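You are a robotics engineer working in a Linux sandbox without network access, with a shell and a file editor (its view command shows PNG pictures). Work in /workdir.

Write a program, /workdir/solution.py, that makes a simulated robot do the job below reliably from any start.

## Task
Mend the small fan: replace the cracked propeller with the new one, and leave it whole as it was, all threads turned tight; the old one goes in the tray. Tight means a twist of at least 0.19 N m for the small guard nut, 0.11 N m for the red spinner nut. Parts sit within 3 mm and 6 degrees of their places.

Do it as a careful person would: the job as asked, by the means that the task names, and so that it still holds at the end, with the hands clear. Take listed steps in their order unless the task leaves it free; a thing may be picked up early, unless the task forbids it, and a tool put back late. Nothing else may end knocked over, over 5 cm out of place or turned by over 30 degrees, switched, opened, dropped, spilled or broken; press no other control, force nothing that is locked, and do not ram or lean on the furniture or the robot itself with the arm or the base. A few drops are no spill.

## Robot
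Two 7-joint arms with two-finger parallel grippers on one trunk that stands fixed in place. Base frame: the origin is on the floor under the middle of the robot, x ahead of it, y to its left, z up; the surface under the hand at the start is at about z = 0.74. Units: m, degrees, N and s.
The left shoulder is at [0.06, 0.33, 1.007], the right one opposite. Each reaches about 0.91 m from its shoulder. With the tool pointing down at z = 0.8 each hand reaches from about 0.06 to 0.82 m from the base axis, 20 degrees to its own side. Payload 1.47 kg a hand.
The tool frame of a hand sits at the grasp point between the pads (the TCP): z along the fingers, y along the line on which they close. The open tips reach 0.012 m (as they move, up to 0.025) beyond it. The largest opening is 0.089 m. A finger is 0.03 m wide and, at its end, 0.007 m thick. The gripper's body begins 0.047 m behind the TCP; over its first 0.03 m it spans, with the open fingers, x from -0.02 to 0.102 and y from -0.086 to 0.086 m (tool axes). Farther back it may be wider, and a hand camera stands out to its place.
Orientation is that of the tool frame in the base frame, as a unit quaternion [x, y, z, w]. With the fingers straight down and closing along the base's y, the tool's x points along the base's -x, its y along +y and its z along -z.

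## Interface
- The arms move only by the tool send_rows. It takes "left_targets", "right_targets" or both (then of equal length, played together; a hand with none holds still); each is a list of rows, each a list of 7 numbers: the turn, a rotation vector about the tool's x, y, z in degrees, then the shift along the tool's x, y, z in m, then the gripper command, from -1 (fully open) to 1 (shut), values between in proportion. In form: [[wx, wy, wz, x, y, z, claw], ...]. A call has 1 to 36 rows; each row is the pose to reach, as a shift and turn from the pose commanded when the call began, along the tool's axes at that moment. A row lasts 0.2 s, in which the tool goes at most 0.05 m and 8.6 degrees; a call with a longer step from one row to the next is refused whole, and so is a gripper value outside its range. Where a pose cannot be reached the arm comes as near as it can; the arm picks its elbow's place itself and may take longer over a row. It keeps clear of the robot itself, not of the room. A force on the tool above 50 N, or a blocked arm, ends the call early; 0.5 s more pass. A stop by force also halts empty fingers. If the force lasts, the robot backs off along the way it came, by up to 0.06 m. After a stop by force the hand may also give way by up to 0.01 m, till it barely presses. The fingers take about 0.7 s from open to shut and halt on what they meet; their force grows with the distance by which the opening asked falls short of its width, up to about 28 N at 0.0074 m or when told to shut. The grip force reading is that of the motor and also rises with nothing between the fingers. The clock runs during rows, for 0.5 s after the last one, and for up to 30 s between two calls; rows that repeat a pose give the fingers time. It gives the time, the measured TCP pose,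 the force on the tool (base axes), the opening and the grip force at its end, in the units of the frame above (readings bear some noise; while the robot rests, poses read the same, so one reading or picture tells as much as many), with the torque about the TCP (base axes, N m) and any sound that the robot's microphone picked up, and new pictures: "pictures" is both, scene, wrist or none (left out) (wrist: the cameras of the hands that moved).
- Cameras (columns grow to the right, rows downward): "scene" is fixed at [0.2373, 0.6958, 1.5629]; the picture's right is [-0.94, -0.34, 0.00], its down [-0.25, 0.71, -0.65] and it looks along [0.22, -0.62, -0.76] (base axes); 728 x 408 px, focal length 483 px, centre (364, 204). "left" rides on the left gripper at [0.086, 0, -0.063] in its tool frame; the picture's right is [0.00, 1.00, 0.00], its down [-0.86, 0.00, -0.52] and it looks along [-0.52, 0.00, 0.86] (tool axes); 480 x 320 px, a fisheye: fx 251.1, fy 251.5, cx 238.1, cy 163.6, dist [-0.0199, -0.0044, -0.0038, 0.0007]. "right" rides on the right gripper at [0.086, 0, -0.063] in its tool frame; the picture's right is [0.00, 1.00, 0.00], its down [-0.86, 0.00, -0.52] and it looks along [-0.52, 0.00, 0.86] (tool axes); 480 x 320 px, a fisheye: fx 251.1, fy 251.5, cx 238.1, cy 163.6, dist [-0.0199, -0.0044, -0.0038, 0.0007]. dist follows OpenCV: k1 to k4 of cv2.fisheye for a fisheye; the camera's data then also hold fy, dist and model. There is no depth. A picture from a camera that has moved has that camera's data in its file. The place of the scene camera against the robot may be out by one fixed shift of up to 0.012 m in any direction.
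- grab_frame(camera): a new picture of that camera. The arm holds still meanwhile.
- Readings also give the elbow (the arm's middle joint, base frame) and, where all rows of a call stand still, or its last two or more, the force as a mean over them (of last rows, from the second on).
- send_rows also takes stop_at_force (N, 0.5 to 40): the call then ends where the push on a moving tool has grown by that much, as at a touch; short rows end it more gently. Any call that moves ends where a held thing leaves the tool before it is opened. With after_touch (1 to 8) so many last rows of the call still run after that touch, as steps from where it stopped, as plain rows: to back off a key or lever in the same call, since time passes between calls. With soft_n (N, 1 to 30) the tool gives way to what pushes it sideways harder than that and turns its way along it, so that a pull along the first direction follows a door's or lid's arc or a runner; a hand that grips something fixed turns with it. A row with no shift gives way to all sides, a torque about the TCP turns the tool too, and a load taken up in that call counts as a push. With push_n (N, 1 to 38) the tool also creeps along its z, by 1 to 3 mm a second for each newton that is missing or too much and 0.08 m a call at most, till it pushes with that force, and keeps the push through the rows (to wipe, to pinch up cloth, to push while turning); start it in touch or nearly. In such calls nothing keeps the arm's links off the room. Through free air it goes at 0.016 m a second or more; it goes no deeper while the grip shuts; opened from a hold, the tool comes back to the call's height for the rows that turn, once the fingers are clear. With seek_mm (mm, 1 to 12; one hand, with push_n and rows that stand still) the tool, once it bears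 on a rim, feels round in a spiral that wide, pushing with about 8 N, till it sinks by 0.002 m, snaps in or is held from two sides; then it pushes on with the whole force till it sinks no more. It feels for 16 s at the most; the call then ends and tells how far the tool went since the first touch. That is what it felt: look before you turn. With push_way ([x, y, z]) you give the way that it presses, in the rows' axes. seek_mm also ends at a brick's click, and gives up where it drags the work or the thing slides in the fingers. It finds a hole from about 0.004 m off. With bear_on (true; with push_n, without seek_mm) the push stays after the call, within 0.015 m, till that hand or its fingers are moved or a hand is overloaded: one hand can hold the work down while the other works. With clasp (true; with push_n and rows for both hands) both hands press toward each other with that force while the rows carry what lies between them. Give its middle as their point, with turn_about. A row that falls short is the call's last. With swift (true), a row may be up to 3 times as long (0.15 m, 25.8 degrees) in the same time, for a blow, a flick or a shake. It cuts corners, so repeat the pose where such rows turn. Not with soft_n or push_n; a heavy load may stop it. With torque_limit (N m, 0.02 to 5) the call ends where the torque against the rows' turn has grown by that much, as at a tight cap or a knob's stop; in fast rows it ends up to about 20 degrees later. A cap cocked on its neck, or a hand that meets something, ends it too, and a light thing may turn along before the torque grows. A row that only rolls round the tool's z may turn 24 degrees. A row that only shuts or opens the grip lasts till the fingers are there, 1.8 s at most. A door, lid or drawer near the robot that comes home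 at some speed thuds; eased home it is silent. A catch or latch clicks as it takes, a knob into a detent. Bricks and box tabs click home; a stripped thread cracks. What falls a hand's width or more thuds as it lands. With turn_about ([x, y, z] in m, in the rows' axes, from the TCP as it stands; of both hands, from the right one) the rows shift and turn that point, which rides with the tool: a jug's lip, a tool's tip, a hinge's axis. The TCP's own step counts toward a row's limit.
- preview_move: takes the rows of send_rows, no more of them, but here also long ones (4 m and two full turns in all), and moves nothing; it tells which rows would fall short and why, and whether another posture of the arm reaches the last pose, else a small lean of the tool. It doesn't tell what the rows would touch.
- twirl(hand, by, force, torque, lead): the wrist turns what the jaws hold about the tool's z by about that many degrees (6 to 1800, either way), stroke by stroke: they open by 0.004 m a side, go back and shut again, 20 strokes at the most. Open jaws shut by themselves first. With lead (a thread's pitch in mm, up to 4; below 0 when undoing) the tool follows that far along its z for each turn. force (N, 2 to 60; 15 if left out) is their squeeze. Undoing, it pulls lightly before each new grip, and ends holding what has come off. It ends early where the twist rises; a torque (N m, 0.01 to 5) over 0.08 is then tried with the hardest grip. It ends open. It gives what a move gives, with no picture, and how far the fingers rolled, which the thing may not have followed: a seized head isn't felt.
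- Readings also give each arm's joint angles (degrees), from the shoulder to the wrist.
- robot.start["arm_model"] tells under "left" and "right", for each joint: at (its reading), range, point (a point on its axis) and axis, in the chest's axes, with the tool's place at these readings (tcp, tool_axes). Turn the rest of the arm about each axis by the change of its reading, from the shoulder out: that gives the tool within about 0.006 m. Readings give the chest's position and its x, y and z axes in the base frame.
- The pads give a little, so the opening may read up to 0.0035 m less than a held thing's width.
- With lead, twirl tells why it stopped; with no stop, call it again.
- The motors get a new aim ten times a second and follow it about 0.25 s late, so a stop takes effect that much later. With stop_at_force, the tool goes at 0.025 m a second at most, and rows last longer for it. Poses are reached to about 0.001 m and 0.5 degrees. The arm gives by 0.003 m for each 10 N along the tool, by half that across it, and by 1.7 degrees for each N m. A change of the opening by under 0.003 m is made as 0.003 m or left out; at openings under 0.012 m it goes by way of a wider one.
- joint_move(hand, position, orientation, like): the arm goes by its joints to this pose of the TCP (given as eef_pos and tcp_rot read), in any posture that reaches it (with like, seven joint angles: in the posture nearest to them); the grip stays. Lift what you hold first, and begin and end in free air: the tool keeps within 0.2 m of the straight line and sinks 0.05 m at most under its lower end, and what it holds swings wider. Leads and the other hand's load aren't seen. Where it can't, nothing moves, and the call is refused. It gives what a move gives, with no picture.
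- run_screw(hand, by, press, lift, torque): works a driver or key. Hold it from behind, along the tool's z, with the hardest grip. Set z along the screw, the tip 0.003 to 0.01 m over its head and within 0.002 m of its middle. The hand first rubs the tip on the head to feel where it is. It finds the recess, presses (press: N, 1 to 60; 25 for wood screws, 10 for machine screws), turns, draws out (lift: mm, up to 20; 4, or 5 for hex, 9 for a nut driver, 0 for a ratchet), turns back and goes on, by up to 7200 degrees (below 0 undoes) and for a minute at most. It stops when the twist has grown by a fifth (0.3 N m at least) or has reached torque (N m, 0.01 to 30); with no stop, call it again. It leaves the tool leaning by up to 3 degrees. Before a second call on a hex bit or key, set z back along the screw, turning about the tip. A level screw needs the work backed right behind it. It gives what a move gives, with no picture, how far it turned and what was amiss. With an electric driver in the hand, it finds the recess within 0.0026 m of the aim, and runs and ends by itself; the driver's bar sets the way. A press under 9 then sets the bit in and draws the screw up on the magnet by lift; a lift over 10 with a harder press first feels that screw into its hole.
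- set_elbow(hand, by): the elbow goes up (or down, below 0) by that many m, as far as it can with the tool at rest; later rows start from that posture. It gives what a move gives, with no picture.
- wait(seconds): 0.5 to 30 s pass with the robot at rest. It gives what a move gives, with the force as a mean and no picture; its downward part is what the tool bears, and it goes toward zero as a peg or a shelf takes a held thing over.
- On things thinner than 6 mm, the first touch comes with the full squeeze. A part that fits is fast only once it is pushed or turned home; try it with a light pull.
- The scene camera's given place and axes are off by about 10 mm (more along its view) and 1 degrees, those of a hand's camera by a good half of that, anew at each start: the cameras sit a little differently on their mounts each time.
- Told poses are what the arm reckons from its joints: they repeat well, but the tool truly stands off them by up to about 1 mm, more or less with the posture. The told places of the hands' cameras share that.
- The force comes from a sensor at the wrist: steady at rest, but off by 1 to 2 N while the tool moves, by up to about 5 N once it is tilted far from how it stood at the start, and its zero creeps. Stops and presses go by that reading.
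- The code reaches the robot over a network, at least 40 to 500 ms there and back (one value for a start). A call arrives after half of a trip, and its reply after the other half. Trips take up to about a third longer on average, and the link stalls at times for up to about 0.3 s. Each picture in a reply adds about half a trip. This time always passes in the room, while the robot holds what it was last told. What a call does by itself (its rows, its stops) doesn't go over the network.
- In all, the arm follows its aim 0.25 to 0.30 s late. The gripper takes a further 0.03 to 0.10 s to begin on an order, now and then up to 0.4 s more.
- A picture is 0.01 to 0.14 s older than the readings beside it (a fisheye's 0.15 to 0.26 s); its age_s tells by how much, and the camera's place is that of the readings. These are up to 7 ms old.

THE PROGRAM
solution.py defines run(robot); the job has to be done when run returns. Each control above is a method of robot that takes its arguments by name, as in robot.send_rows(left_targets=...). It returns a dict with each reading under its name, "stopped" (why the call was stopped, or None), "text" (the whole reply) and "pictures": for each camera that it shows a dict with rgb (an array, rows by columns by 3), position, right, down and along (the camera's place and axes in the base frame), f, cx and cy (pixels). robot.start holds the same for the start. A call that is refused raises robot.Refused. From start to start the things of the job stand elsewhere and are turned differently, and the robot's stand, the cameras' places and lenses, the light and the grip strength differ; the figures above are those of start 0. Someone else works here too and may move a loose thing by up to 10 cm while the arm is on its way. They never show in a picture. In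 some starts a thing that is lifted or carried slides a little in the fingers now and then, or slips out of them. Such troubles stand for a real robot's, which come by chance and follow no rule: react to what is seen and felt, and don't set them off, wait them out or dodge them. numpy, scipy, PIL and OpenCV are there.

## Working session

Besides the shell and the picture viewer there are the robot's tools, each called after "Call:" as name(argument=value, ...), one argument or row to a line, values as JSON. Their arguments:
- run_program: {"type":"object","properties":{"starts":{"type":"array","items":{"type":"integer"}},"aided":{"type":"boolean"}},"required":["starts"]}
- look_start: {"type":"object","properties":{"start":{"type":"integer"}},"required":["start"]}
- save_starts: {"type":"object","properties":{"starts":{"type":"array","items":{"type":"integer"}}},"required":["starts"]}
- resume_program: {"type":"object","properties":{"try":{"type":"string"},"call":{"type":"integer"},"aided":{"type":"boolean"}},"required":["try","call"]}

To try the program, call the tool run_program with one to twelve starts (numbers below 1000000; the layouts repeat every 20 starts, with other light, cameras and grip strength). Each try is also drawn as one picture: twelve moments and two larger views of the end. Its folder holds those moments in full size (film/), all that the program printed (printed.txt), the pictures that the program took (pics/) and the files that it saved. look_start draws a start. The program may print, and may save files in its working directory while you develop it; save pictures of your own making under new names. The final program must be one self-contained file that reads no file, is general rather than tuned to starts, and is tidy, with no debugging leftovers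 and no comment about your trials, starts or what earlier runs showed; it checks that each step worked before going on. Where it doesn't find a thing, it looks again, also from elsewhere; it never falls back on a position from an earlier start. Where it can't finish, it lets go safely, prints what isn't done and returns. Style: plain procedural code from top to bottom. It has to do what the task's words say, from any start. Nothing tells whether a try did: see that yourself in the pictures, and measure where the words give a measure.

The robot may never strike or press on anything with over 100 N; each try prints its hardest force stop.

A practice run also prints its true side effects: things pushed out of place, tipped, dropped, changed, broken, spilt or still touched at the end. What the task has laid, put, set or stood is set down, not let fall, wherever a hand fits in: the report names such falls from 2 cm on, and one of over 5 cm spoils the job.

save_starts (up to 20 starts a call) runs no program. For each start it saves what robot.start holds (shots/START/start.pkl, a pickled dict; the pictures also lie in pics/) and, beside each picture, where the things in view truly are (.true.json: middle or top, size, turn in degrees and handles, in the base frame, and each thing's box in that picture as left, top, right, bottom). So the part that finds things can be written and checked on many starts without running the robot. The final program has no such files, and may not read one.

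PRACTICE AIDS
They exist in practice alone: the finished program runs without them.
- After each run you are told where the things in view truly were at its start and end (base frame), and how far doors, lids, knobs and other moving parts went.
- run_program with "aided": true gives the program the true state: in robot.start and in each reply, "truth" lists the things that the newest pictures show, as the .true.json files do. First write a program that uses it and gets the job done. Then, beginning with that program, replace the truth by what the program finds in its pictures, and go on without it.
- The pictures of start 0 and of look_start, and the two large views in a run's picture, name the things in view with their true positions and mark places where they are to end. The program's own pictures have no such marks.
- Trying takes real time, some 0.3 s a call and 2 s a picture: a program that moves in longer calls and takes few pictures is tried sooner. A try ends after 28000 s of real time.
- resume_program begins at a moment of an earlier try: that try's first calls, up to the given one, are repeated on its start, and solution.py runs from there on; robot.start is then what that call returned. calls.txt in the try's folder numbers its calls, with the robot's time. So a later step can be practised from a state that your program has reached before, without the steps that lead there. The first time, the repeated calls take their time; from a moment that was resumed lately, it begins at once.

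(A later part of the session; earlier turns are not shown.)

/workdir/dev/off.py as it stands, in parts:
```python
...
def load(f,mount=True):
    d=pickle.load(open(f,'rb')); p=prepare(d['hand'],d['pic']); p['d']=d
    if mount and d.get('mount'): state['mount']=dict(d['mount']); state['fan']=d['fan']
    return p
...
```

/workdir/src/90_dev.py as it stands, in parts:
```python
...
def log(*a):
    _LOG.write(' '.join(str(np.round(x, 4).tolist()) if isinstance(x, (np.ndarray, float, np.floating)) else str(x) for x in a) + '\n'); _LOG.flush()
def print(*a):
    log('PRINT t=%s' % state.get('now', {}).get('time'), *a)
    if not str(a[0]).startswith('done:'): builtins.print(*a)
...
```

```bash
cd /workdir && cat src/60_fallen.py src/90_dev.py dev/x6.py dev/build.sh dev/lg.sh dev/off.py dev/inhand.py dev/ed.py
```

```text
# ---------------------------------------------------------------- things that have fallen

LOW_LEAN = 65               # with this lean the fingers take a thing off the table so as to turn it by a right angle


def patch_votes(picture, thing, cells):
    """How strongly the picture shows, at each cell, a patch of the thing's colour that is short in all directions."""
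    measure, least, most = thing['patch']
    image = picture[measure]
    long = []
    for way in unit(np.arange(0, 180, 11.25))[:, :2] * (most // 2):
        line = cv2.line(np.zeros((most, most), np.uint8), np.int32(np.round(most // 2 - way)).tolist(),
                        np.int32(np.round(most // 2 + way)).tolist(), 1)
        long.append(cv2.morphologyEx(image, cv2.MORPH_OPEN, line))
    disc = cv2.getStructuringElement(cv2.MORPH_ELLIPSE, (least, least))
    patches = cv2.morphologyEx(image - np.max(long, 0), cv2.MORPH_OPEN, disc)
    patches = cv2.GaussianBlur(patches, (0, 0), max(1.3, least / 2.5))
    return np.nan_to_num(sample(dict(picture, patches=patches), 'patches', cells)).astype(np.float32)


def search(thing):
    """Where a thing is that the hand has just lost: the place on which pictures from several sides agree."""
    state['tray'] = locate_tray(work_with(RIGHT))
    around = level(state['lost'], state['table'])
    hand = work_with(min(SHOULDER, key=lambda hand: apart(around, SHOULDER[hand])))
    cells = np.stack([grid(around + up(height), thing['roll'], 0.003) for height in np.arange(*thing['heights'], 0.005)])
    possible = (apart(cells[..., None, :], state['holes']).min(-1) > 0.012) & (cells[..., 1] < state['fan'][hand][1] + 0.62)
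    votes = []
    for side, stations in ((hand, None), (RIGHT, RIGHT_STATIONS), (LEFT, LEFT_STATIONS)):
        pictures = survey(work_with(side), stations) if stations else views_round(side, around)
        votes += [patch_votes(picture, thing, cells) for picture in pictures]
        ranked = np.sort(votes, 0)
        agreed = possible * (ranked[-3] + 0.2 * ranked[-5:].sum(0))
        print('done: search', thing['name'], agreed.max(), best_cell(cells, agreed))
        if agreed.max() > 0.4:
            return best_cell(cells, agreed)
    raise Trouble(f"the fallen {thing['name']} was not found")


def hand_points(opening):
    """Points on the fingers, the gripper's body and its camera, in the tool's frame."""
    fingers = [(x, opening / 2 + y, z) for x in np.linspace(-FINGER_HALF, FINGER_HALF, 5)
               for y, z in ((0, TIP), (0.007, TIP), (0.012, 0.015), (0.015, -0.005))]
    body = [(x, y, z) for x in (-0.033, 0.033) for y in (0.015, 0.052) for z in np.arange(-0.05, -0.2, -0.02)]
    half = np.array([*fingers, *body, (0, opening / 2 + 0.048, -0.045), (-0.056, 0.015, -0.085),
                     (-0.056, 0.015, -0.12), (0.095, 0.015, -0.06), (0.11, 0.015, -0.08)])
    return np.r_[half, half * [1, -1, 1]]


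def clearance(points):
    """How far points stay from the fan, the tray's wall and the block."""
    height = points[..., 2] - state['table']
    return np.min([np.max([gap_to_fan(points), 0.08 - height, height - BADGE_TOP], 0),
                   np.maximum(np.abs(within_tray(points)) - 0.004, height - TRAY_RIM),
                   np.maximum(apart(points[..., None, :], state['holes']).min(-1) - 0.02, height - 0.03)], 0)


def can_hold(hand, point, rotation):
    return span(hand, point, rotation) <= MOST_SPAN and abs(winding(hand, point, facing_of(rotation)) - 180) < 160


def plan_grab(thing, point, hands, facings, leans):
    """The hand, TCP and rotation with most room for a grip; ways that have failed come last."""
    above = thing['above'] if leans == [0] else TIP - 0.006
    body = hand_points(thing['opening'] + 0.016)
    low = point[2] < state['table'] + 0.08
    best = -np.inf, None
    for hand, facing, lean, slide in product(hands, facings, leans, (0, -0.009, 0.009)):
        rotation = down(facing, lean)
        goal = point - rotation.apply([slide - 0.009 * np.sin(np.radians(lean)), 0, above])
        if leans == [0]:
            rotation = within_reach(hand, goal, rotation)
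        steep = lean < LOW_LEAN or 30 <= abs(wrap(facing - outward(hand, goal))) <= 100
        if (slide and (lean or leans == [0])) or not steep or not can_hold(hand, goal, rotation):
            continue
        back = -rotation.apply([0, 0, 0.07])
        way = goal + np.array([0 * back, back / 2, back, back + up(0.04), back + up(0.08)])
        score = min(clearance(way[:, None] + rotation.apply(body)).min(), 0.012) if low else 0
        score -= 0.00006 * abs(lean) + 0.2 * abs(slide) + 0.004 * hands.index(hand)
        score -= 0.00001 * abs(winding(hand, goal, facing) - 180)
        score -= 0.01 * sum(abs(wrap(facing - failed, 180)) < 35 for failed in state['failed'])
        if score > best[0]:
            best = score, (hand, goal, rotation)
    if best[1] is None:
        raise Trouble(f"the fallen {thing['name']} is out of reach")
    print('done: grab', best[0], best[1][0], facing_of(best[1][2]), best[1][2].apply([0, 0, 1]))
    return best[1]


def grab(thing, point, hands, facings=range(0, 360, 15), leans=[0]):
    """Grip a fallen thing however it lies and lift it; returns the hand."""
    hand, goal, rotation = plan_grab(thing, point, hands, facings, leans)
    back = -rotation.apply([0, 0, 0.07])
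    set_fingers(work_with(hand), thing['opening'] + 0.016)
    reach(hand, goal + back, down(facing_of(rotation)))
    move(hand, goal + back + up(0.08), rotation=rotation)
    if not shift(hand, goal + back - place(hand), step=0.005, stop_at_force=4):
        shift(hand, goal - place(hand), step=0.003, stop_at_force=3)
    shift(hand, up(0.0015))
    if np.linalg.norm(place(hand) - goal) > 0.011 or not 0.004 < set_fingers(hand, 0) < thing['width'] + 0.014:
        state['failed'].append(facing_of(rotation))
        set_fingers(hand, thing['opening'] + 0.016)
        shift(hand, back, up(0.08))
        raise Missed(f"the fingers did not get the fallen {thing['name']}")
    state['failed'].clear()
    note_held(hand, point)
    lift(hand, thing, back)
    return hand


def lay(hand, thing, point, rotation, force=3):
    """Put the held thing down, however it is held, with the noted place on it over the point."""
    goal = point - rotation.apply(state['held'])
    move(hand, level(place(hand), max(place(hand)[2], state['table'] + 0.2)))
    travel(hand, goal + up(0.03 + 0.3 * thing['radius']), rotation, CLEAR + 0.4 * thing['radius'], step=0.03)
    if reading(hand, 'opening') < 0.003:
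        raise Slipped(f"the {thing['name']} slipped out")
    touch(hand, goal[2] - 0.02, force, step=0.003)
    let_go(hand, dict(thing, opening=reading(hand, 'opening') + 0.014), 0.06)
    state['lost'] = point


def spot_for_turning():
    """A free place for the right hand to turn a small thing, and the way its fingers point when they lie low."""
    hand = work_with(RIGHT)
    fan = state['fan'][hand]
    cells = grid(fan + [0.05, -0.3, 0.008], 0.3, 0.004)
    space = room(list(survey(hand, RIGHT_STATIONS)), cells)[::4, ::4]
    spots = cells[::4, ::4]
    usable = (apart(spots, SHOULDER[hand]) > 0.27) & (apart(spots, SHOULDER[hand]) < 0.62)
    usable &= (space > 0.025) & (gap_to_fan(spots) > 0.07) & (within_tray(spots) < 0)
    best = -np.inf, None
    for spot, free in zip(spots[usable], space[usable]):
        for facing in outward(hand, spot) + np.array([-90, -60, -35, 35, 60, 90]):
            body = np.concatenate([down(facing, lean).apply(hand_points(0.04)) for lean in (LOW_LEAN, 0, LOW_LEAN - 90)])
            score = min(clearance(spot + up(0.018) + body).min(), 0.04) + min(free, 0.06)
            if score > best[0]:
                best = score, (spot, facing)
    if best[1] is None:
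        raise Trouble('there is no room to turn a fallen thing')
    print('done: turning spot', best[0], best[1][0] - fan, best[1][1])
    return best[1]


def lie_of(hand, thing, spot, facing):
    """Look straight down on a small thing: the picture, its middle and the direction of its axis (None if upright)."""
    picture = view_from(hand, spot, down(facing), [0.07, 0, 0.1])
    cells = grid(spot, 0.04, 0.0005)
    values = sample(picture, thing['mark'][0], cells)
    plain, most = np.nanpercentile(values, [50, 99])
    points = cells[largest_patch(values > 0.4 * plain + 0.6 * most)]
    if most - plain < 0.3 or len(points) < 500:
        raise Missed(f"the {thing['name']} is not where it was put")
    middle = points.mean(0)
    spreads, axes = np.linalg.eigh(np.cov(points[:, :2].T))
    print('done: lie', len(points), most - plain, np.sqrt(spreads), middle)
    if spreads[1] < 1.22 ** 2 * spreads[0]:
        return picture, middle, None
    if thing is SPINNER:
        return picture, middle, facing + wrap(bearing(axes[:, 0]) - facing, 180)
    axis = bearing(axes[:, 1] * np.sum(((points - middle)[:, :2] @ axes[:, 1]) ** 3))
    return picture, middle - 0.0033 * unit(axis), axis


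def grip_small(hand, thing, middle, rotation, goal):
    """Come down beside a small thing until the fingertips are just off the table and grip it."""
    set_fingers(hand, thing['opening'] + 0.006)
    move(hand, level(goal, state['table'] + 0.13))
    move(hand, place(hand), rotation=rotation)
    move(hand, goal + up(0.035), rotation=rotation, hold=1)
    lower(hand, goal, 0.004)
    shift(hand, up(0.0015))
    if place(hand)[2] > goal[2] + 0.006 or abs(set_fingers(hand, 0) - thing['width']) > 0.004:
        let_go(hand, thing, 0.08)
        raise Missed(f"the fingers did not get the {thing['name']}")
    note_held(hand, middle)
    shift(hand, up(0.04))


def turn_small(thing):
    """Fetch a fallen pin or spinner nut and turn it by right angles until its right end is up.

    The spinner nut then stands on the table; a pin is left in the right hand, which leans by LOW_LEAN - 90.
    """
    point = search(thing)
    spot, facing = spot_for_turning()
    hand = grab(thing, point, [RIGHT, LEFT], leans=[0, -28, 25, LOW_LEAN])
    if hand == LEFT:
        lay(hand, thing, state['fan'][hand] + [-0.175, -0.09, 0.008], down(180))
        raise Missed(f"the {thing['name']} was passed to the other hand")
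    lay(hand, thing, spot, down(facing))
    for _ in range(8):
        picture, middle, axis = lie_of(hand, thing, spot, facing)
        top = level(middle, state['table'] + SPINNER_HEIGHT)
        if thing is SPINNER and axis is None and find_round(picture, HOLE_MARK, top, 0.005) is None:
            state['at'][thing['name']] = top
            return
        ahead = facing if axis is None else axis
        if abs(wrap(ahead - facing)) > 15:
            across = best_facing(hand, middle, (ahead, ahead + 180))
            grip_small(hand, thing, middle, down(across), level(middle, state['table'] + TIP))
            lay(hand, thing, spot, down(across + facing - ahead))
            continue
        grip_small(hand, thing, middle, down(ahead, LOW_LEAN), level(middle - 0.018 * unit(ahead), state['table'] + 0.0245))
        if thing is PIN and axis is not None:
            state['held'] -= attitude(hand).inv().apply(PIN_HEAD / 2 * unit(ahead))
            return
        lay(hand, thing, spot, down(facing, LOW_LEAN - 90))
    raise Trouble(f"the {thing['name']} could not be turned upright")


def recover_spinner():
    turn_small(SPINNER)


def stands_at(hand, top, rotation):
    reach(hand, top, rotation)
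    return find_round(view_from(hand, top, rotation, [0.035, 0, 0.08]), PIN_MARK, top, 0.008) is not None


def recover_pin(pin):
    """Stand a pin that has slipped out in its hole of the block."""
    hand, lost = work_with(pin['hand']), state['lost']
    set_fingers(hand, PIN['opening'])
    if apart(lost, pin['hole']) < 0.03 and stands_at(hand, pin['hole'] + up(PIN_HEAD), pin['way'][-1][1]):
        return
    if apart(lost, pin['home']) < 0.03 and stands_at(hand, pin['home'] + up(0.004), down(pin['angle'], pin['lean'])):
        return park_pin(pin)
    turn_small(PIN)
    row = bearing(state['holes'][2] - state['holes'][0])
    rotations = [down(row + turn, LOW_LEAN - 90) for turn in (90, 270, 60, 120, 240, 300)]
    over = pin['hole'] + up(0.03)

    def room_for_hand(rotation):
        body = over + rotation.apply(hand_points(0.03)[20:] - state['held'])
        return can_hold(RIGHT, over, rotation), round(min(0.015, clearance(body[body[:, 2] > over[2] + 0.015]).min()), 3)

    rotation = max(rotations, key=room_for_hand)
    move(RIGHT, level(place(RIGHT), state['table'] + 0.15), rotation=down(facing_of(attitude(RIGHT))))
    carry(RIGHT, PIN, pin['hole'] + up(0.1), rotation, 0.2)
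    stand_pin(RIGHT, pin, rotation, 0.3)


def recover_guard():
    hand = grab(GUARD, search(GUARD), [LEFT])
    facing = best_facing(hand, state['spot'], facing_of(attitude(hand)) + np.array([0, 120, 240]))
    lay(hand, GUARD, state['spot'] + up(GUARD['height']), down(facing), force=6)
    state['at'][GUARD['name']] = state['spot'] + up(GUARD['height'])


def recover_old_propeller():
    hub = search(OLD_PROPELLER)
    hand = work_with(RIGHT)
    reach(hand, hub, down(facing_at(hand, hub, 100)))
    picture = view_from(hand, hub, down(facing_at(hand, hub, 100)), [0, 0, 0.17])
    ring = hub + 0.013 * unit(np.arange(0, 360, 10))
    unlike = sum(np.abs(picture[measure] - np.nanmedian(sample(picture, measure, ring))) for measure in ('green', 'warm'))
    turn = blade_turn(dict(picture, like=-unlike.clip(0.1, 0.4)), 'like', hub)
    grab(OLD_PROPELLER, hub, [hand], turn + np.array([0, 120, 240]))
    foot, facing = spot_in_tray(hand)
    lay(hand, OLD_PROPELLER, foot + up(HUB_HEIGHT), down(facing), force=6)
    check_tray(hand, foot)


def recover_new_propeller():
    hub = search(NEW_PROPELLER)
    if hub[2] > state['table'] + HUB_HEIGHT + 0.006 or apart(hub, state['fan'][LEFT]) < 0.2:
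        hand = grab(NEW_PROPELLER, hub, [LEFT])
        home = state['at'][NEW_PROPELLER['name']]
        lay(hand, NEW_PROPELLER, home, down(best_facing(hand, home, np.arange(0, 360, 15))), force=6)




# ======================= dev wrapper =======================
import pickle, sys, builtins, traceback, time as _time
_real_run = globals().get('experiment', None) or run
_LOG = open('log.txt', 'w')
def log(*a):
    _LOG.write(' '.join(str(np.round(x, 4).tolist()) if isinstance(x, (np.ndarray, float, np.floating)) else str(x) for x in a) + '\n'); _LOG.flush()
def print(*a):
    log('PRINT t=%s' % state.get('now', {}).get('time'), *a)
    if not str(a[0]).startswith('done:'): builtins.print(*a)
def _stack():
    out = []; f = sys._getframe(2)
    while f and f.f_code.co_name not in ('run', 'experiment'):
        if f.f_code.co_name not in ('send', 'follow', 'call', '<listcomp>', 'attempt', '<genexpr>'): out.append(f.f_code.co_name)
        f = f.f_back
    return '/'.join(out[::-1])
class _Proxy:
    def __init__(s, r): s.r = r; s.start = r.start; s.Refused = r.Refused; s.n = 0; s.k = 0
    def __getattr__(s, name):
        def call(**k):
            s.k += 1
            where = _stack()
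            slip = name == 'send_rows' and 'inject' in globals() and inject(k, where)
            r = getattr(s.r, name)(**k)
            if slip:
                s.r.wait(seconds=2); r = dict(r); r['text'] += '\nINJECTED: the held thing left the tool'
            if name == 'grab_frame':
                cam = k['camera']; s.n += 1
                pic = dict(r['pictures'][cam])
                pickle.dump(dict(pic=pic, hand=cam, truth=r.get('truth'), where=where, mount=state.get('mount'), fan=state.get('fan'), lost=state.get('lost'), holes=state.get('holes'), lugs=state.get('lugs'), tray=state.get('tray'), table=state['table'],
                                 r={a: b for a, b in state.get('now', {}).items() if a not in ('pictures', 'truth', 'arm_model')}), open('p%03d.pkl' % s.n, 'wb'))
                state['truth'] = r.get('truth')
                log('#%d pic p%03d %s %s' % (s.k, s.n, cam, where))
                return r
            h = k.get('hand') or ('left' if 'left_targets' in k else 'right' if 'right_targets' in k else state.get('last_hand', 'left'))
            state['last_hand'] = h
            extra = [l.replace("the force on the tool changed by as much as was asked; the commanded pose now lies on the row's line, as far along as the tool got", 'TOUCH')[:170] for l in r['text'].split('\n') if not l.startswith(('time', 'left_', 'right_', 'chest', 'left joints', 'right joints', 'stops so far'))]
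            q = Rotation.from_quat(r[h + '_tcp_rot']); z = q.apply([0, 0, 1])
            log('#%d t%.1f %s %s %s' % (s.k, r['time'], h[0].upper(), where, '' if name == 'send_rows' else name), 'p', np.array(r[h + '_eef_pos']), 'fac %.1f tilt %.1f' % (wrap(facing_of(q)), np.degrees(np.arccos(min(1, -z[2])))), 'F', r[h + '_wrist_force'], 'Tz', r[h + '_torque'][2], 'w', r[h + '_opening'], 'J %d %d %d %d' % tuple(np.array(r[h + '_joint angles'])[[0, 1, 2, 6]]), extra or '')
            return r
        return call
def run(robot):
    try:
        _real_run(_Proxy(robot))
    except Exception as e:
        log(traceback.format_exc()); builtins.print('CRASH', repr(e)[:200])


# ---- practice harness: drops things during their carries
STEPS = dict(park_pin=42, take_guard_off=32, take_spinner_off=22, discard_old_propeller=30, fit_new_propeller=26, fit_spinner=24, fit_guard=26, fit_pin=34)
CHANCE = dict(park_pin=.7, take_guard_off=.5, take_spinner_off=.4, discard_old_propeller=.6, fit_new_propeller=.6, fit_spinner=.6, fit_guard=.6, fit_pin=.4)
_inj = dict(left=None, rng=None, cool=False)
def inject(k, where):
    parts = where.split('/')
    if parts[0] not in STEPS:
        if parts[0].startswith('recover'): _inj['cool'] = True
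        return False
    key = [a for a in k if a.endswith('_targets')][0]; hand = key[:-8]; rows = k[key]
    if _inj['rng'] is None: _inj['rng'] = np.random.default_rng(int(state['fan'][RIGHT][0] * 1e8))
    held = rows[0][6] > .99 and 0.005 < reading(hand, 'opening') and 'set_fingers' not in parts
    if not held or 'stop_at_force' in k or 'withstands' in parts or 'feel_into' in parts or 'press' in parts:
        if 'set_fingers' in parts: _inj['left'] = None
        return False
    if _inj['left'] is None:
        redo = _inj['cool'] and parts[0].startswith('fit'); _inj['cool'] = False
        _inj['left'] = int(_inj['rng'].integers(4, STEPS[parts[0]])) if _inj['rng'].random() < CHANCE[parts[0]] and not redo else 10 ** 6
    if _inj['left'] >= len(rows):
        _inj['left'] -= len(rows); return False
    n = _inj['left']; _inj['left'] = 10 ** 6
    rows = [list(r) for r in (rows + rows[-1:] * 3)[:n + 3]][:36]
    rows[n][6] = 1 - 2 * (float(reading(hand, 'opening')) + 0.012) / FULL_OPENING
    k[key] = rows
    if not parts[0].startswith('fit'): _inj['cool'] = False
    return True
_search = search
def search(thing):
    log('LOST', thing['name'], state['lost'] - state['fan'][RIGHT])
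    seen = []
    def look_(hand, _look=look):
        p = _look(hand); seen.extend(state['truth'] or []); return p
    old = look; globals()['look'] = look_
    try: p = _search(thing)
    except Trouble as e: p = None
    finally: globals()['look'] = old
    name = {'pin': 'guard pin'}.get(thing['name'], thing['name'])
    T = [t for t in seen if name in t['name'] and (thing is not PIN or t['tilt'] > 20)]
    if not T: log('SEARCH no truth', p); raise Trouble('not in view')
    t = T[-1]; c = np.array(t['centre']); top = c + up({'front guard': .03, 'pin': 0, 'spinner nut': 0}.get(thing['name'], .017))
    log('SEARCH', thing['name'], 'true', c - level(state['fan'][RIGHT], .74), 'tilt', t['tilt'], 'err', None if p is None else p - top)
    return top if p is None or np.linalg.norm(p - top) > (.035 if thing['radius'] > .05 else .015) else p
#!/bin/bash
# build.sh final | dev [experiment]
cd /workdir
if [ "$1" = final ]; then cat src/[1-8]*.py > solution.py
else cat src/[1-8]*.py ${2:+dev/$2.py} src/90_dev.py > solution.py; fi
python -m py_compile solution.py && wc -l solution.py
#!/bin/bash
# lg.sh RUN from to [width]: compact log
awk -v a=$2 -v b=$3 '/^#/{n=substr($1,2)+0} n>=a&&n<=b' /workdir/runs/$1/log.txt | sed -e 's/travel\/move/tm/; s/\/shift//; s/\/<genexpr>//; s/stopped in row \([0-9]*\) ([a-z]* hand): /r\1 /; s/, / /g; s/0\.\([0-9][0-9][0-9]\)/.\1/g; s/  / /g; s/ J [-0-9]* [-0-9]* [-0-9]* [-0-9]*//; s/ t[0-9.]* / /; s/set_fingers/sf/' | cut -c1-${4:-200}
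import sys,pickle,glob,os,numpy as np,cv2
ns={}
exec(''.join(open(f).read() for f in sorted(glob.glob('/workdir/src/[1-8]*.py'))),ns)
globals().update({k:v for k,v in ns.items() if not k.startswith('__')})
state.update(mount={'left':np.zeros(6),'right':np.zeros(6)},table=.74,fan={})
def load(f,mount=True):
    d=pickle.load(open(f,'rb')); p=prepare(d['hand'],d['pic']); p['d']=d
    if mount and d.get('mount'): state['mount']=dict(d['mount']); state['fan']=d['fan']
    return p
def ortho(p,c,half,res):
    uv=project(p,grid(np.array(c,float),half,res)[::-1,::-1]).astype(np.float32)
    return cv2.remap(p['rgb'],uv[...,0],uv[...,1],cv2.INTER_CUBIC)[...,::-1].copy()
def tile(ims,n,out):
    H=max(i.shape[0] for i in ims);W=max(i.shape[1] for i in ims)
    ims=[cv2.copyMakeBorder(i,0,H-i.shape[0]+2,0,W-i.shape[1]+2,0) for i in ims]
    while len(ims)%n: ims.append(ims[0]*0)
    cv2.imwrite(out,np.vstack([np.hstack(ims[i:i+n]) for i in range(0,len(ims),n)]))
import sys; sys.path.insert(0,'/workdir/dev')
from off import *
for run in sys.argv[1:]:
  for f in sorted(glob.glob(f'/workdir/runs/{run}/p*.pkl')):
    d=pickle.load(open(f,'rb')); h=d['hand']; r=d['r']
    if not 0.01<r[h+'_opening']<0.047 or not d['truth'] or 'view_from' in d['where'] and 'insert' not in d['where']: continue
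    tcp=np.array(r[h+'_eef_pos']); q=Rotation.from_quat(r[h+'_tcp_rot'])
    ts=[t for t in d['truth'] if 'centre' in t and 'rear' not in t['name'] and 'guard nut' not in t['name']]
    t=min(ts,key=lambda t:np.linalg.norm(np.array(t['centre'])-tcp))
    if np.linalg.norm(np.array(t['centre'])-tcp)>0.06: continue
    print(run[4:],f[-8:-4],h[0],d['where'][:18].ljust(18),t['name'][-9:],(q.inv().apply(np.array(t['centre'])-tcp)*1000).round(1),'yaw %.0f'%wrap(t['yaw']-facing_of(q)),'tilt',t['tilt'])

def edit(p,*pairs):
    s=open(p).read()
    for a,b in pairs:
        assert s.count(a)>=1,(p,a)
        s=s.replace(a,b)
    open(p,'w').write(s)
def between(p,a,b,new):
    s=open(p).read(); i=s.index(a); j=s.index(b,i) if b else len(s)
    open(p,'w').write(s[:i]+new+s[j:])
```

```bash
cd /workdir && for s in 46 47 52 42; do echo == $s; grep -nE "^(LOST|SEARCH)|PRINT" runs/025_start$s/log.txt | grep -v "done: search" | cut -c1-170 | head -40; done
```

```text
== 46
65:PRINT t=98.1 the held thing slipped out; recovering it
67:LOST pin [0.0147, -0.1804, 0.0901]
86:SEARCH pin true [0.0594, -0.1934, 0.013] tilt 180 err [0.0003, -0.002, -0.0056]
96:PRINT t=145.5 done: turning spot 0.0867 [-0.17, -0.504, 0.008] 54.6836
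97:PRINT t=145.5 done: grab 0.012 right 15.0 [0.0, 0.0, -1.0]
115:PRINT t=183.8 done: lie 772 1.2399 [0.0033, 0.0047] [0.3337, -0.5287, 0.7467]
135:PRINT t=222.6 done: lie 707 1.1383 [0.0034, 0.0041] [0.335, -0.5257, 0.7467]
154:PRINT t=254.2 done: lie 888 1.1688 [0.0038, 0.0067] [0.3344, -0.5215, 0.7467]
176:PRINT t=288.2 a pin does not stand in the block; recovering it
194:PRINT t=321.5 the held thing slipped out; recovering it
196:LOST pin [-0.1555, -0.0916, 0.0902]
215:SEARCH pin true [-0.1716, -0.0534, 0.008] tilt 90 err [-0.0019, -0.0052, -0.0006]
225:PRINT t=369.6 done: turning spot 0.0867 [-0.17, -0.504, 0.008] 54.6836
226:PRINT t=369.6 done: grab 0.0102 right 75.0 [0.1094, 0.4082, -0.9063]
244:PRINT t=409.6 done: lie 842 1.185 [0.0037, 0.0062] [0.332, -0.5284, 0.7467]
276:PRINT t=462.7 the held thing slipped out; recovering it
321:PRINT t=533.1 the held thing slipped out; recovering it
322:LOST front guard [0.0821, 0.3444, 0.2689]
343:SEARCH front guard true [0.0604, 0.2686, 0.041] tilt 6 err [-0.0083, -0.0022, 0.0034]
344:PRINT t=570.6 done: grab 0.0119 left -15.0 [0.0, 0.0, -1.0]
395:PRINT t=846.3 the held thing slipped out; recovering it
396:LOST cracked propeller [0.0003, -0.0004, 0.2042]
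415:SEARCH cracked propeller true [0.0004, -0.0094, 0.134] tilt 0 err [0.0009, 0.01, -0.0016]
419:PRINT t=884.1 done: grab -0.0001 right 22.6569 [0.0, 0.0, -1.0]
494:PRINT t=1021.7 done: hub proud by 0.0001
510:PRINT t=1045.9 the held thing slipped out; recovering it
511:LOST spinner nut [-0.1873, -0.1109, 0.0665]
530:SEARCH spinner nut true [-0.1916, -0.1144, 0.009] tilt 0 err [-0.0017, 0.0005, 0.0014]
540:PRINT t=1095.5 done: turning spot 0.0867 [-0.17, -0.504, 0.008] 54.6836
541:PRINT t=1095.5 done: grab 0.0116 right 75.0 [0.0, 0.0, -1.0]
559:PRINT t=1133.2 done: lie 2683 1.1113 [0.0072, 0.0074] [0.3343, -0.5241, 0.7467]
592:PRINT t=1327.1 done: spinner proud by 0.0004
613:PRINT t=1360.2 the held thing slipped out; recovering it
614:LOST front guard [0.0814, 0.3455, 0.2687]
635:SEARCH front guard true [0.0924, 0.4126, 0.03] tilt 0 err [-0.011, -0.0011, -0.0006]
636:PRINT t=1397.5 done: grab 0.0119 left -0.0 [0.0, 0.0, -1.0]
682:PRINT t=1479.6 done: guard proud by 0.0002
689:PRINT t=1490.0 a pin is not where it should be; trying again
695:PRINT t=1495.9 a pin is not where it should be; trying again
701:PRINT t=1501.7 a pin is not where it should be; trying again
== 47
86:PRINT t=146.4 the held thing slipped out; recovering it
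88:LOST pin [-0.1636, -0.0764, 0.0896]
107:SEARCH pin true [-0.1845, -0.0693, 0.013] tilt 180 err [-0.0001, -0.0011, -0.0061]
117:PRINT t=198.6 done: turning spot 0.1 [-0.17, -0.504, 0.008] -55.9875
118:PRINT t=198.6 done: grab 0.0116 right 75.0 [0.0, 0.0, -1.0]
136:PRINT t=239.8 done: lie 676 0.5941 [0.0037, 0.004] [0.4354, -0.4745, 0.7469]
155:PRINT t=273.2 done: lie 783 1.2293 [0.0041, 0.0065] [0.4357, -0.4751, 0.7469]
188:PRINT t=333.2 the held thing slipped out; recovering it
317:PRINT t=777.2 done: hub proud by 0.0041
318:PRINT t=777.2 the new propeller is not down on its seat; recovering it
319:LOST new propeller [-0.008, -0.0127, 0.2101]
340:SEARCH new propeller true [0.0005, -0.0103, 0.134] tilt 0 err [-0.1515, -0.1964, -0.1221]
341:PRINT t=817.0 done: grab -0.0 left -30.0 [0.0, 0.0, -1.0]
389:PRINT t=907.0 done: hub proud by 0.004
390:PRINT t=907.0 the new propeller is not down on its seat; recovering it
391:LOST new propeller [0.0083, -0.0122, 0.2102]
412:SEARCH new propeller true [-0.0005, -0.0093, 0.134] tilt 0 err [-0.1492, -0.1639, -0.1171]
413:PRINT t=947.1 done: grab -0.0 left -30.0 [0.0, 0.0, -1.0]
460:PRINT t=1036.4 done: hub proud by 0.0042
461:PRINT t=1036.4 the new propeller is not down on its seat; recovering it
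462:LOST new propeller [0.0081, -0.0123, 0.2105]
483:SEARCH new propeller true [0.0005, -0.0103, 0.134] tilt 0 err [-0.1534, -0.163, -0.1221]
484:PRINT t=1075.5 done: grab -0.0 left -30.0 [0.0, 0.0, -1.0]
533:PRINT t=1169.3 done: hub proud by 0.004
534:PRINT t=1169.3 the new propeller is not down on its seat; recovering it
535:LOST new propeller [0.0076, -0.0133, 0.2108]
556:SEARCH new propeller true [0.0005, -0.0103, 0.134] tilt 0 err [-0.1509, -0.164, -0.1171]
557:PRINT t=1206.9 done: grab -0.0 left -30.0 [0.0, 0.0, -1.0]
605:PRINT t=1298.6 done: hub proud by 0.004
606:PRINT t=1298.6 the new propeller is not down on its seat; recovering it
607:LOST new propeller [0.0081, -0.0125, 0.2096]
628:SEARCH new propeller true [-0.0005, -0.0093, 0.134] tilt 0 err [-0.1524, -0.1642, -0.1171]
629:PRINT t=1335.2 done: grab -0.0 left -30.0 [0.0, 0.0, -1.0]
== 52
86:PRINT t=138.1 the held thing slipped out; recovering it
88:LOST pin [-0.1543, -0.0916, 0.0899]
107:SEARCH pin true [-0.1307, -0.1567, 0.013] tilt 180 err [0.0004, -0.0009, -0.0053]
117:PRINT t=188.5 done: turning spot 0.1 [-0.17, -0.504, 0.008] -90.891
118:PRINT t=188.5 done: grab 0.0036 right 225.0 [0.0, 0.0, -1.0]
136:PRINT t=225.5 done: lie 730 0.7626 [0.0037, 0.0039] [0.3857, -0.5234, 0.7469]
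155:PRINT t=257.9 done: lie 863 1.2263 [0.0038, 0.0065] [0.3855, -0.5271, 0.7469]
188:PRINT t=310.3 the held thing slipped out; recovering it
190:LOST pin [-0.0921, -0.1547, 0.178]
209:SEARCH pin true [-0.1257, -0.2067, 0.008] tilt 90 err [0.0006, -0.005, -0.0003]
219:PRINT t=359.7 done: turning spot 0.1 [-0.17, -0.504, 0.008] -90.891
220:PRINT t=359.7 done: grab -0.0003 right -0.0 [0.0, 0.0, -1.0]
238:PRINT t=397.2 done: lie 832 1.2566 [0.0039, 0.0065] [0.3873, -0.5278, 0.7469]
256:PRINT t=423.9 done: lie 830 1.2456 [0.0038, 0.0065] [0.3856, -0.5281, 0.7469]
336:PRINT t=759.0 the held thing slipped out; recovering it
337:LOST cracked propeller [0.0345, -0.24, 0.2361]
356:SEARCH cracked propeller true [0.0243, -0.2187, 0.021] tilt 0 err [0.0082, 0.0007, -0.0033]
360:PRINT t=795.1 done: grab 0.0115 right 59.5249 [0.0, 0.0, -1.0]
431:PRINT t=925.1 done: hub proud by -0.0001
448:PRINT t=951.9 the held thing slipped out; recovering it
449:LOST spinner nut [-0.1287, -0.0783, 0.215]
468:SEARCH spinner nut true [-0.1757, -0.0937, 0.009] tilt 0 err [-0.001, 0.0004, 0.0017]
478:PRINT t=1001.5 done: turning spot 0.1 [-0.17, -0.504, 0.008] -90.891
479:PRINT t=1001.5 done: grab 0.0116 right 75.0 [0.0, 0.0, -1.0]
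498:PRINT t=1041.9 done: lie 2120 1.0952 [0.0071, 0.0075] [0.3848, -0.5226, 0.7469]
530:PRINT t=1230.7 done: spinner proud by -0.0
563:PRINT t=1279.0 done: guard proud by -0.0
576:PRINT t=1300.8 the held thing slipped out; recovering it
578:LOST pin [-0.0932, -0.1545, 0.1781]
597:SEARCH pin true [-0.1237, -0.1437, 0.013] tilt 180 err [0.0005, -0.0018, -0.0053]
607:PRINT t=1349.0 done: turning spot 0.1 [-0.17, -0.504, 0.008] -90.891
608:PRINT t=1349.0 done: grab 0.0073 right 225.0 [0.332, 0.332, -0.8829]
626:PRINT t=1386.0 done: lie 729 0.7628 [0.0037, 0.0039] [0.3848, -0.5273, 0.7469]
645:PRINT t=1417.8 done: lie 651 1.3136 [0.0022, 0.0068] [0.3872, -0.5324, 0.7469]
704:PRINT t=1505.9 done: pin stands False 0.0018
712:PRINT t=1515.1 done: pin pressed True -0.0004
725:PRINT t=1535.5 the held thing slipped out; recovering it
732:LOST pin [-0.1596, -0.2148, 0.0894]
751:SEARCH no truth [0.3891, -0.2471, 0.7477]
== 42
64:PRINT t=95.3 the held thing slipped out; recovering it
66:LOST pin [0.0535, -0.1706, 0.0911]
86:SEARCH pin true [0.0334, -0.1507, 0.012] tilt 90 err [0.2601, 0.2741, -0.0041]
96:PRINT t=147.4 done: turning spot 0.1 [-0.17, -0.504, 0.008] -76.3175
97:PRINT t=147.4 done: grab 0.0096 right -45.0 [-0.332, 0.332, -0.8829]
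115:PRINT t=184.1 done: lie 1002 1.0195 [0.0037, 0.0061] [0.3864, -0.4354, 0.7475]
135:PRINT t=221.8 done: lie 1004 1.0723 [0.0037, 0.0064] [0.3878, -0.4286, 0.7475]
158:PRINT t=259.7 a pin does not stand in the block; recovering it
179:PRINT t=298.1 the held thing slipped out; recovering it
186:LOST pin [-0.1599, -0.2145, 0.0901]
215:SEARCH pin true [0.3824, -0.3077, -0.727] tilt 180 err [-0.5393, 0.0392, 0.7349]
225:PRINT t=365.8 done: turning spot 0.1 [-0.17, -0.504, 0.008] -76.3175
```

```bash
cd /workdir && sed -n '150,196p' runs/025_start46/log.txt | sed -e 's/travel\/move/tm/; s/\/shift//; s/, / /g; s/0\.\([0-9][0-9][0-9]\)/.\1/g; s/  / /g; s/ J [-0-9]* [-0-9]* [-0-9]* [-0-9]*//; s/recover_pin\///' | cut -c1-210; python dev/inhand.py 025_start46 025_start47 025_start52 025_start42 025_start50 | grep recover_pin
```

```text
#142 t249.8 R turn_small/lay/let_go p [.3452 -.5072 .8285] fac 54.9 tilt 24.4 F [-1.1 -0.4 -0.3] Tz 0.03 w .0284 
#143 t252.3 R turn_small/lie_of/view_from/tm p [.2942 -.5816 .9904] fac 54.6 tilt 0.2 F [-0.2 -0.2 -0.4] Tz -0.01 w .0284 
#144 t254.2 R turn_small/lie_of/view_from/tm p [.2944 -.5819 .847] fac 54.6 tilt 0.5 F [-0.2 -0.1 -0.1] Tz 0.0 w .0284 
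#145 pic p034 right turn_small/lie_of/view_from/look
PRINT t=254.2 done: lie 888 1.1688 [.0038 .0067] [.3344 -.5215 .7467]
#146 t255.2 R turn_small/grip_small/set_fingers p [.2945 -.5819 .8471] fac 54.6 tilt 0.4 F [-0.2 0.0 -0.2] Tz 0.0 w .0284 
#147 t256.3 R turn_small/grip_small/move p [.3226 -.5387 .8694] fac 54.6 tilt 0.5 F [0.0 0.4 -0.1] Tz 0.0 w .0284 
#148 t258.7 R turn_small/grip_small/move p [.3222 -.5385 .8689] fac 56.5 tilt 65.2 F [1.3 -0.2 0.4] Tz 0.16 w .0284 
#149 t260.0 R turn_small/grip_small/move p [.3228 -.5395 .7989] fac 56.4 tilt 65.2 F [1.5 0.2 0.4] Tz 0.15 w .0284 
#150 t262.8 R turn_small/grip_small/lower p [.3225 -.5399 .7693] fac 56.4 tilt 65.1 F [1.6 0.2 0.1] Tz 0.16 w .0284 
#151 t264.6 R turn_small/grip_small/lower p [.3225 -.5392 .7643] fac 56.4 tilt 65.1 F [1.5 -0.1 0.7] Tz 0.17 w .0284 ['stopped in row 5 (right hand): TOUCH']
#152 t265.4 R turn_small/grip_small p [.3225 -.5392 .7656] fac 56.4 tilt 65.1 F [1.7 0.2 0.3] Tz 0.18 w .0284 
#153 t266.6 R turn_small/grip_small/set_fingers p [.3225 -.5391 .7656] fac 56.4 tilt 65.1 F [1.5 0.2 0.3] Tz 0.14 w .0149 
#154 t268.1 R turn_small/grip_small p [.3227 -.5389 .8057] fac 56.4 tilt 65.1 F [2.1 -0.2 0.1] Tz 0.24 w .0149 
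#155 t270.7 R move p [.3228 -.5393 .8903] fac 56.5 tilt 0.3 F [0.0 0.1 -0.2] Tz -0.01 w .0149 
#156 t275.1 R carry/tm p [.3236 -.2031 .9404] fac -179.8 tilt 25.1 F [-0.6 0.3 1.1] Tz -0.02 w .0149 
#157 t276.9 R carry/tm p [.3257 -.2039 .865] fac 179.4 tilt 24.8 F [-0.4 0.6 1.0] Tz -0.04 w .0149 
#158 t278.5 R stand_pin/insert_pin/move p [.326 -.2042 .8197] fac 179.9 tilt 24.7 F [-0.7 0.4 0.8] Tz -0.03 w .0149 
#159 pic p035 right stand_pin/insert_pin/look
#160 t279.8 R stand_pin/insert_pin/move p [.3254 -.2034 .8057] fac 179.9 tilt 25.2 F [-0.3 0.2 0.8] Tz -0.01 w .0149 
#161 t281.2 R stand_pin/insert_pin/feel_into/lower p [.3242 -.2034 .7967] fac 179.9 tilt 25.2 F [-0.5 0.2 0.7] Tz -0.02 w .0149 
#162 t284.3 R stand_pin/insert_pin/feel_into/lower p [.3263 -.2038 .7854] fac 179.9 tilt 25.3 F [-0.5 0.5 0.8] Tz -0.03 w .0149 
#163 t285.5 R stand_pin/touch p [.3263 -.2041 .7837] fac 179.9 tilt 25.3 F [-0.5 0.2 1.3] Tz -0.02 w .0149 ['stopped in row 3 (right hand): TOUCH']
#164 t286.5 R stand_pin/let_go/set_fingers p [.3263 -.204 .7837] fac 179.9 tilt 25.3 F [-0.4 0.4 1.0] Tz -0.02 w .0297 
#165 t288.2 R stand_pin/let_go p [.3258 -.2038 .8338] fac 179.8 tilt 25.2 F [-0.4 0.4 0.8] Tz -0.03 w .0297 
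#166 pic p036 right stand_pin/look
PRINT t=288.2 a pin does not stand in the block; recovering it
#167 t289.4 R set_fingers p [.3261 -.2038 .8338] fac 179.8 tilt 25.3 F [-0.5 0.4 1.0] Tz -0.03 w .0208 
#168 t291.1 R stands_at/reach/move p [.326 -.2037 1.0493] fac 179.8 tilt 25.3 F [-0.3 0.5 1.1] Tz -0.03 w .0205 
#169 t296.7 R stands_at/reach joint_move p [.3437 -.2039 1.0496] fac -90.0 tilt 0.1 F [0.2 0.1 -0.2] Tz -0.01 w .0205 
#170 t297.8 R stands_at/view_from/tm p [.3445 -.1687 .9892] fac -90.6 tilt 0.3 F [-0.2 0.1 0.0] Tz -0.01 w .0205 
#171 t299.6 R stands_at/view_from/tm p [.3441 -.1678 .8488] fac -90.0 tilt 0.5 F [0.1 0.2 0.0] Tz 0.0 w .0205 
#172 pic p037 right stands_at/view_from/look
#173 t300.7 R park_pin/grip_pin/set_fingers p [.3442 -.1678 .849] fac -90.0 tilt 0.5 F [0.1 0.2 0.0] Tz 0.0 w .0205 
#174 t302.4 R park_pin/grip_pin/reach/move p [.3442 -.1677 1.0484] fac -90.0 tilt 0.6 F [-0.1 0.3 -0.3] Tz -0.01 w .0205 
#175 t307.0 R park_pin/grip_pin/reach joint_move p [.4594 .059 1.049] fac 119.4 tilt 0.1 F [0.0 0.0 0.0] Tz -0.01 w .0205 
#176 t308.6 R park_pin/grip_pin/view_from/tm p [.4595 .0594 .9679] fac 119.4 tilt 0.1 F [0.0 0.3 0.0] Tz -0.01 w .0205 
#177 pic p038 right park_pin/grip_pin/view_from/look
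#178 t310.0 R park_pin/grip_pin/move p [.4381 .0937 .9229] fac 119.7 tilt 0.2 F [0.0 0.4 0.1] Tz -0.01 w .0205 
#179 t311.9 R park_pin/grip_pin/lower p [.4386 .0923 .9054] fac 119.7 tilt 0.3 F [-0.1 0.2 0.1] Tz -0.01 w .0205 
#180 t313.5 R park_pin/grip_pin/lower p [.4397 .0931 .9022] fac 119.7 tilt 0.3 F [-0.3 0.0 0.4] Tz 0.0 w .0205 ['stopped in row 4 (right hand): TOUCH']
#181 t314.6 R park_pin/grip_pin/set_fingers p [.4398 .0932 .9024] fac 119.7 tilt 0.2 F [0.2 0.3 0.2] Tz -0.01 w .0149 
#182 t317.7 R park_pin p [.4389 .093 .9386] fac 119.7 tilt 0.2 F [-0.2 0.3 -0.3] Tz -0.01 w .0149 ['heard: pop']
#183 t321.5 R park_pin p [.3491 -.1122 .8289] fac -156.7 tilt 0.1 F [0.2 0.6 0.0] Tz -0.01 w 0.0 ['INJECTED: the held thing left the tool']
PRINT t=321.5 the held thing slipped out; recovering it
#184 t325.2 R set_fingers p [.3491 -.1122 .8288] fac -157.2 tilt 0.2 F [0.0 0.4 -0.2] Tz -0.01 w .0208 
LOST pin [-.1555 -.0916 .0902]
start46 p035 r recover_pin/stand_ guard pin [-5.2  0.3 31.8] yaw -48 tilt 1
start46 p051 r recover_pin/stand_ guard pin [-5.2 -0.6 31. ] yaw -103 tilt 4
start46 p056 r recover_pin/park_p guard pin [-1.  -0.1 15.8] yaw 34 tilt 2
start47 p037 r recover_pin/stand_ guard pin [-5.7 -0.  30. ] yaw -133 tilt 1
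start52 p037 r recover_pin/stand_ guard pin [-6.3 -0.5 28.5] yaw -11 tilt 3
start52 p053 r recover_pin/stand_ guard pin [-6.4  0.1 29.1] yaw -100 tilt 0
start52 p108 r recover_pin/stand_ guard pin [-6.5 -0.7 29.1] yaw 105 tilt 1
start42 p034 r recover_pin/stand_ guard pin [-4.4  0.7 29.5] yaw 83 tilt 1
```

```bash
cd /workdir && cat > dev/lg2.sh <<'E'
#!/bin/bash
# lg2.sh RUN line_from line_to [width]
sed -n "$2,$3p" /workdir/runs/$1/log.txt | sed -e 's/travel\/move/tm/; s/\/shift//; s/stopped in row \([0-9]*\) ([a-z]* hand): /r\1 /; s/, / /g; s/0\.\([0-9][0-9][0-9]\)/.\1/g; s/  / /g; s/ J [-0-9]* [-0-9]* [-0-9]* [-0-9]*//; s/ t[0-9.]* / /; s/set_fingers/sf/; s/recover_[a-z_]*\//r:/; s/ Tz [-0-9.]*//' | cut -c1-${4:-190}
E
chmod +x dev/lg2.sh; dev/lg2.sh 025_start46 252 300; python - <<'E'
import pickle,glob,numpy as np
for f in sorted(glob.glob('/workdir/runs/025_start46/p*.pkl'))[33:62]:
    d=pickle.load(open(f,'rb'))
    T=[(np.round(t['centre'],4).tolist(),t['tilt']) for t in d['truth'] or [] if 'guard pin' in t['name'] and t['centre'][2]<.8]
    if T and 'search' not in d['where'] and 'survey' not in d['where']: print(f[-8:-4],d['where'][:36],T)
print(d['holes'])
E
```

```text
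#235 R r:turn_small/grip_small/sf p [.3196 -.5456 .7656] fac 53.8 tilt 65.0 F [2.0 0.6 0.4] w .0149 
#236 R r:turn_small/grip_small p [.3195 -.5449 .8053] fac 53.8 tilt 65.0 F [2.1 0.6 0.3] w .0149 
#237 R r:move p [.3194 -.5458 .8897] fac 53.8 tilt 0.3 F [0.3 0.2 -0.2] w .0149 
#238 R r:carry/tm p [.3624 -.2365 0.94] fac -0.0 tilt 25.1 F [0.9 -0.2 -1.0] w .0149 
#239 R r:carry/tm p [.363 -.2343 .8653] fac -0.0 tilt 25.2 F [0.8 -0.3 -0.9] w .0149 
#240 R r:stand_pin/insert_pin/move p [.3628 -.2367 .8189] fac -0.5 tilt 25.0 F [0.7 0.0 -0.8] w .0149 
#241 pic p051 right r:stand_pin/insert_pin/look
#242 R r:stand_pin/insert_pin/move p [.3628 -.2349 .8058] fac 0.0 tilt 25.0 F [0.9 0.0 -0.6] w .0149 
#243 R r:stand_pin/insert_pin/feel_into/lower p [.3636 -.2359 .7966] fac 0.0 tilt 25.0 F [0.7 -0.1 -1.0] w .0149 
#244 R r:stand_pin/insert_pin/feel_into/lower p [.3631 -.2354 .7859] fac 0.0 tilt 25.0 F [0.7 0.1 -0.7] w .0149 
#245 R r:stand_pin/touch p [.3629 -.2355 .7838] fac 0.0 tilt 25.0 F [0.3 -0.2 -0.5] w .0149 ['r4 TOUCH']
#246 R r:stand_pin/let_go/sf p [.363 -.2355 .7838] fac 0.0 tilt 25.0 F [0.8 0.0 -0.8] w .0297 
#247 R r:stand_pin/let_go p [.3622 -.2357 .8339] fac 0.0 tilt 25.0 F [0.8 0.0 -0.8] w .0297 
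#248 pic p052 right r:stand_pin/look
#249 R park_pin/grip_pin/sf p [.3623 -.2356 .8337] fac 0.0 tilt 25.0 F [1.1 -0.2 -1.0] w .0208 
#250 R park_pin/grip_pin/reach/move p [.363 -.2358 1.0486] fac 0.0 tilt 24.8 F [0.8 -0.5 -1.2] w .0208 
#251 R park_pin/grip_pin/reach joint_move p [.4586 -.0995 1.0493] fac -120.4 tilt 0.1 F [0.4 0.4 -0.2] w .0208 
#252 R park_pin/grip_pin/view_from/tm p [.4576 -.1002 .9672] fac -120.4 tilt 0.2 F [0.5 0.3 0.0] w .0208 
#253 pic p053 right park_pin/grip_pin/view_from/look
#254 R park_pin/grip_pin/move p [.4393 -.1348 .9226] fac -120.8 tilt 0.3 F [0.6 0.6 -0.1] w .0208 
#255 R park_pin/grip_pin/lower p [.4394 -.1349 .9074] fac -120.8 tilt 0.3 F [0.7 0.3 0.1] w .0208 
#256 R park_pin/grip_pin/lower p [.4378 -.1343 .9021] fac -120.8 tilt 0.3 F [0.4 0.6 0.5] w .0208 ['r5 TOUCH']
#257 R park_pin/grip_pin/sf p [.438 -.1343 .9024] fac -120.8 tilt 0.3 F [1.0 0.3 0.7] w .0149 
#258 R park_pin p [.4386 -.1346 .9327] fac -120.8 tilt 0.3 F [0.4 0.3 -0.1] w 0.0 ['heard: pop' 'INJECTED: the held thing left the tool']
PRINT t=462.7 the held thing slipped out; recovering it
#259 R r:sf p [.4385 -.1346 .9324] fac -120.8 tilt 0.3 F [0.5 0.3 -0.1] w .0208 
#260 R r:stands_at/reach/move p [.4388 -.1344 1.0485] fac -120.8 tilt 0.3 F [0.3 0.1 -0.5] w .0208 
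#261 R r:stands_at/reach joint_move p [.4418 -.1316 1.0497] fac -120.4 tilt 0.2 F [1.0 0.0 0.1] w .0208 
#262 R r:stands_at/view_from/tm p [.4585 -.1003 .9895] fac -120.4 tilt 0.1 F [0.3 0.3 0.4] w .0208 
#263 R r:stands_at/view_from/tm p [.4594 -.1015 .9708] fac -120.4 tilt 0.1 F [0.6 0.4 -0.1] w .0208 
#264 pic p054 right r:stands_at/view_from/look
#265 R r:park_pin/grip_pin/sf p [.4594 -.1015 .971] fac -120.4 tilt 0.1 F [0.5 0.3 -0.3] w .0208 
#266 R r:park_pin/grip_pin/reach/move p [.4588 -.1017 1.0492] fac -120.5 tilt 0.1 F [0.7 0.2 -0.7] w .0208 
#267 R r:park_pin/grip_pin/reach joint_move p [.4577 -.0996 1.0498] fac -120.4 tilt 0.1 F [0.6 0.3 -0.4] w .0208 
#268 R r:park_pin/grip_pin/view_from/tm p [.4587 -.0996 .967] fac -120.4 tilt 0.1 F [0.5 0.2 -0.2] w .0208 
#269 pic p055 right r:park_pin/grip_pin/view_from/look
#270 R r:park_pin/grip_pin/move p [.4422 -.132 .9222] fac -120.4 tilt 0.0 F [0.5 0.3 -0.4] w .0208 
#271 R r:park_pin/grip_pin/lower p [.4423 -.1322 .9068] fac -120.4 tilt 0.1 F [0.4 0.5 -0.2] w .0208 
#272 R r:park_pin/grip_pin/lower p [.4428 -.1322 .9021] fac -120.4 tilt 0.1 F [0.3 0.6 0.8] w .0208 ['r5 TOUCH']
#273 R r:park_pin/grip_pin/sf p [.4426 -.1319 .9029] fac -120.4 tilt 0.0 F [-0.4 0.9 1.6] w .0149 
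#274 R r:park_pin p [.443 -.1321 .9383] fac -120.4 tilt 0.0 F [0.4 0.2 -0.3] w .0149 
#275 R r:park_pin p [.3435 -.2671 .8281] fac -110.4 tilt 0.2 F [0.5 0.4 -0.4] w .0143 
#276 R r:park_pin p [.3439 -.2671 .8282] fac -90.2 tilt 0.1 F [0.6 0.3 -0.2] w .0143 
#277 R r:park_pin/stand_pin/insert_pin/move p [.3439 -.271 .8248] fac -90.2 tilt 0.1 F [0.6 0.5 -0.4] w .0143 
#278 pic p056 right r:park_pin/stand_pin/insert_pin/look
#279 R r:park_pin/stand_pin/insert_pin/move p [.3442 -.2709 .8103] fac -90.2 tilt 0.1 F [0.4 0.4 -0.3] w .0143 
#280 R r:park_pin/stand_pin/insert_pin/feel_into/lower p [.3451 -.272 .801] fac -90.2 tilt 0.1 F [0.5 0.4 -0.2] w .0143 
#281 R r:park_pin/stand_pin/insert_pin/feel_into/lower p [.3448 -.2705 .7907] fac -90.2 tilt 0.1 F [0.4 0.5 -0.3] w .0143 
#282 R r:park_pin/stand_pin/touch p [.3449 -.2709 .7847] fac -90.2 tilt 0.1 F [0.2 0.0 1.2] w .0143 ['r6 TOUCH']
p034 recover_pin/turn_small/lie_of/view_f [([0.337, -0.517, 0.748], 90)]
p035 recover_pin/stand_pin/insert_pin/loo [([0.344, -0.204, 0.793], 1)]
p036 recover_pin/stand_pin/look [([0.344, -0.203, 0.757], 0)]
p037 recover_pin/stands_at/view_from/look [([0.344, -0.203, 0.757], 0)]
p038 park_pin/grip_pin/view_from/look [([0.344, -0.203, 0.757], 0)]
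p050 recover_pin/turn_small/lie_of/view_f [([0.344, -0.203, 0.757], 0), ([0.334, -0.525, 0.748], 90)]
p051 recover_pin/stand_pin/insert_pin/loo [([0.344, -0.203, 0.757], 0), ([0.345, -0.236, 0.793], 4)]
p052 recover_pin/stand_pin/look [([0.344, -0.203, 0.757], 0), ([0.346, -0.235, 0.757], 0)]
p053 park_pin/grip_pin/view_from/look [([0.344, -0.203, 0.757], 0), ([0.346, -0.235, 0.757], 0)]
p054 recover_pin/stands_at/view_from/look [([0.344, -0.203, 0.757], 0), ([0.346, -0.235, 0.757], 0)]
p055 recover_pin/park_pin/grip_pin/view_f [([0.344, -0.203, 0.757], 0), ([0.346, -0.235, 0.757], 0)]
p056 recover_pin/park_pin/stand_pin/inser [([0.344, -0.203, 0.757], 0), ([0.346, -0.235, 0.757], 0)]
p057 recover_pin/park_pin/stand_pin/look [([0.344, -0.203, 0.757], 0), ([0.346, -0.234, 0.757], 0), ([0.344, -0.256, 0.764], 90)]
[array([ 0.34420003, -0.20364218,  0.75469763]), array([ 0.34416477, -0.235514  ,  0.75469763]), array([ 0.34397423, -0.26716842,  0.75469763])]
```

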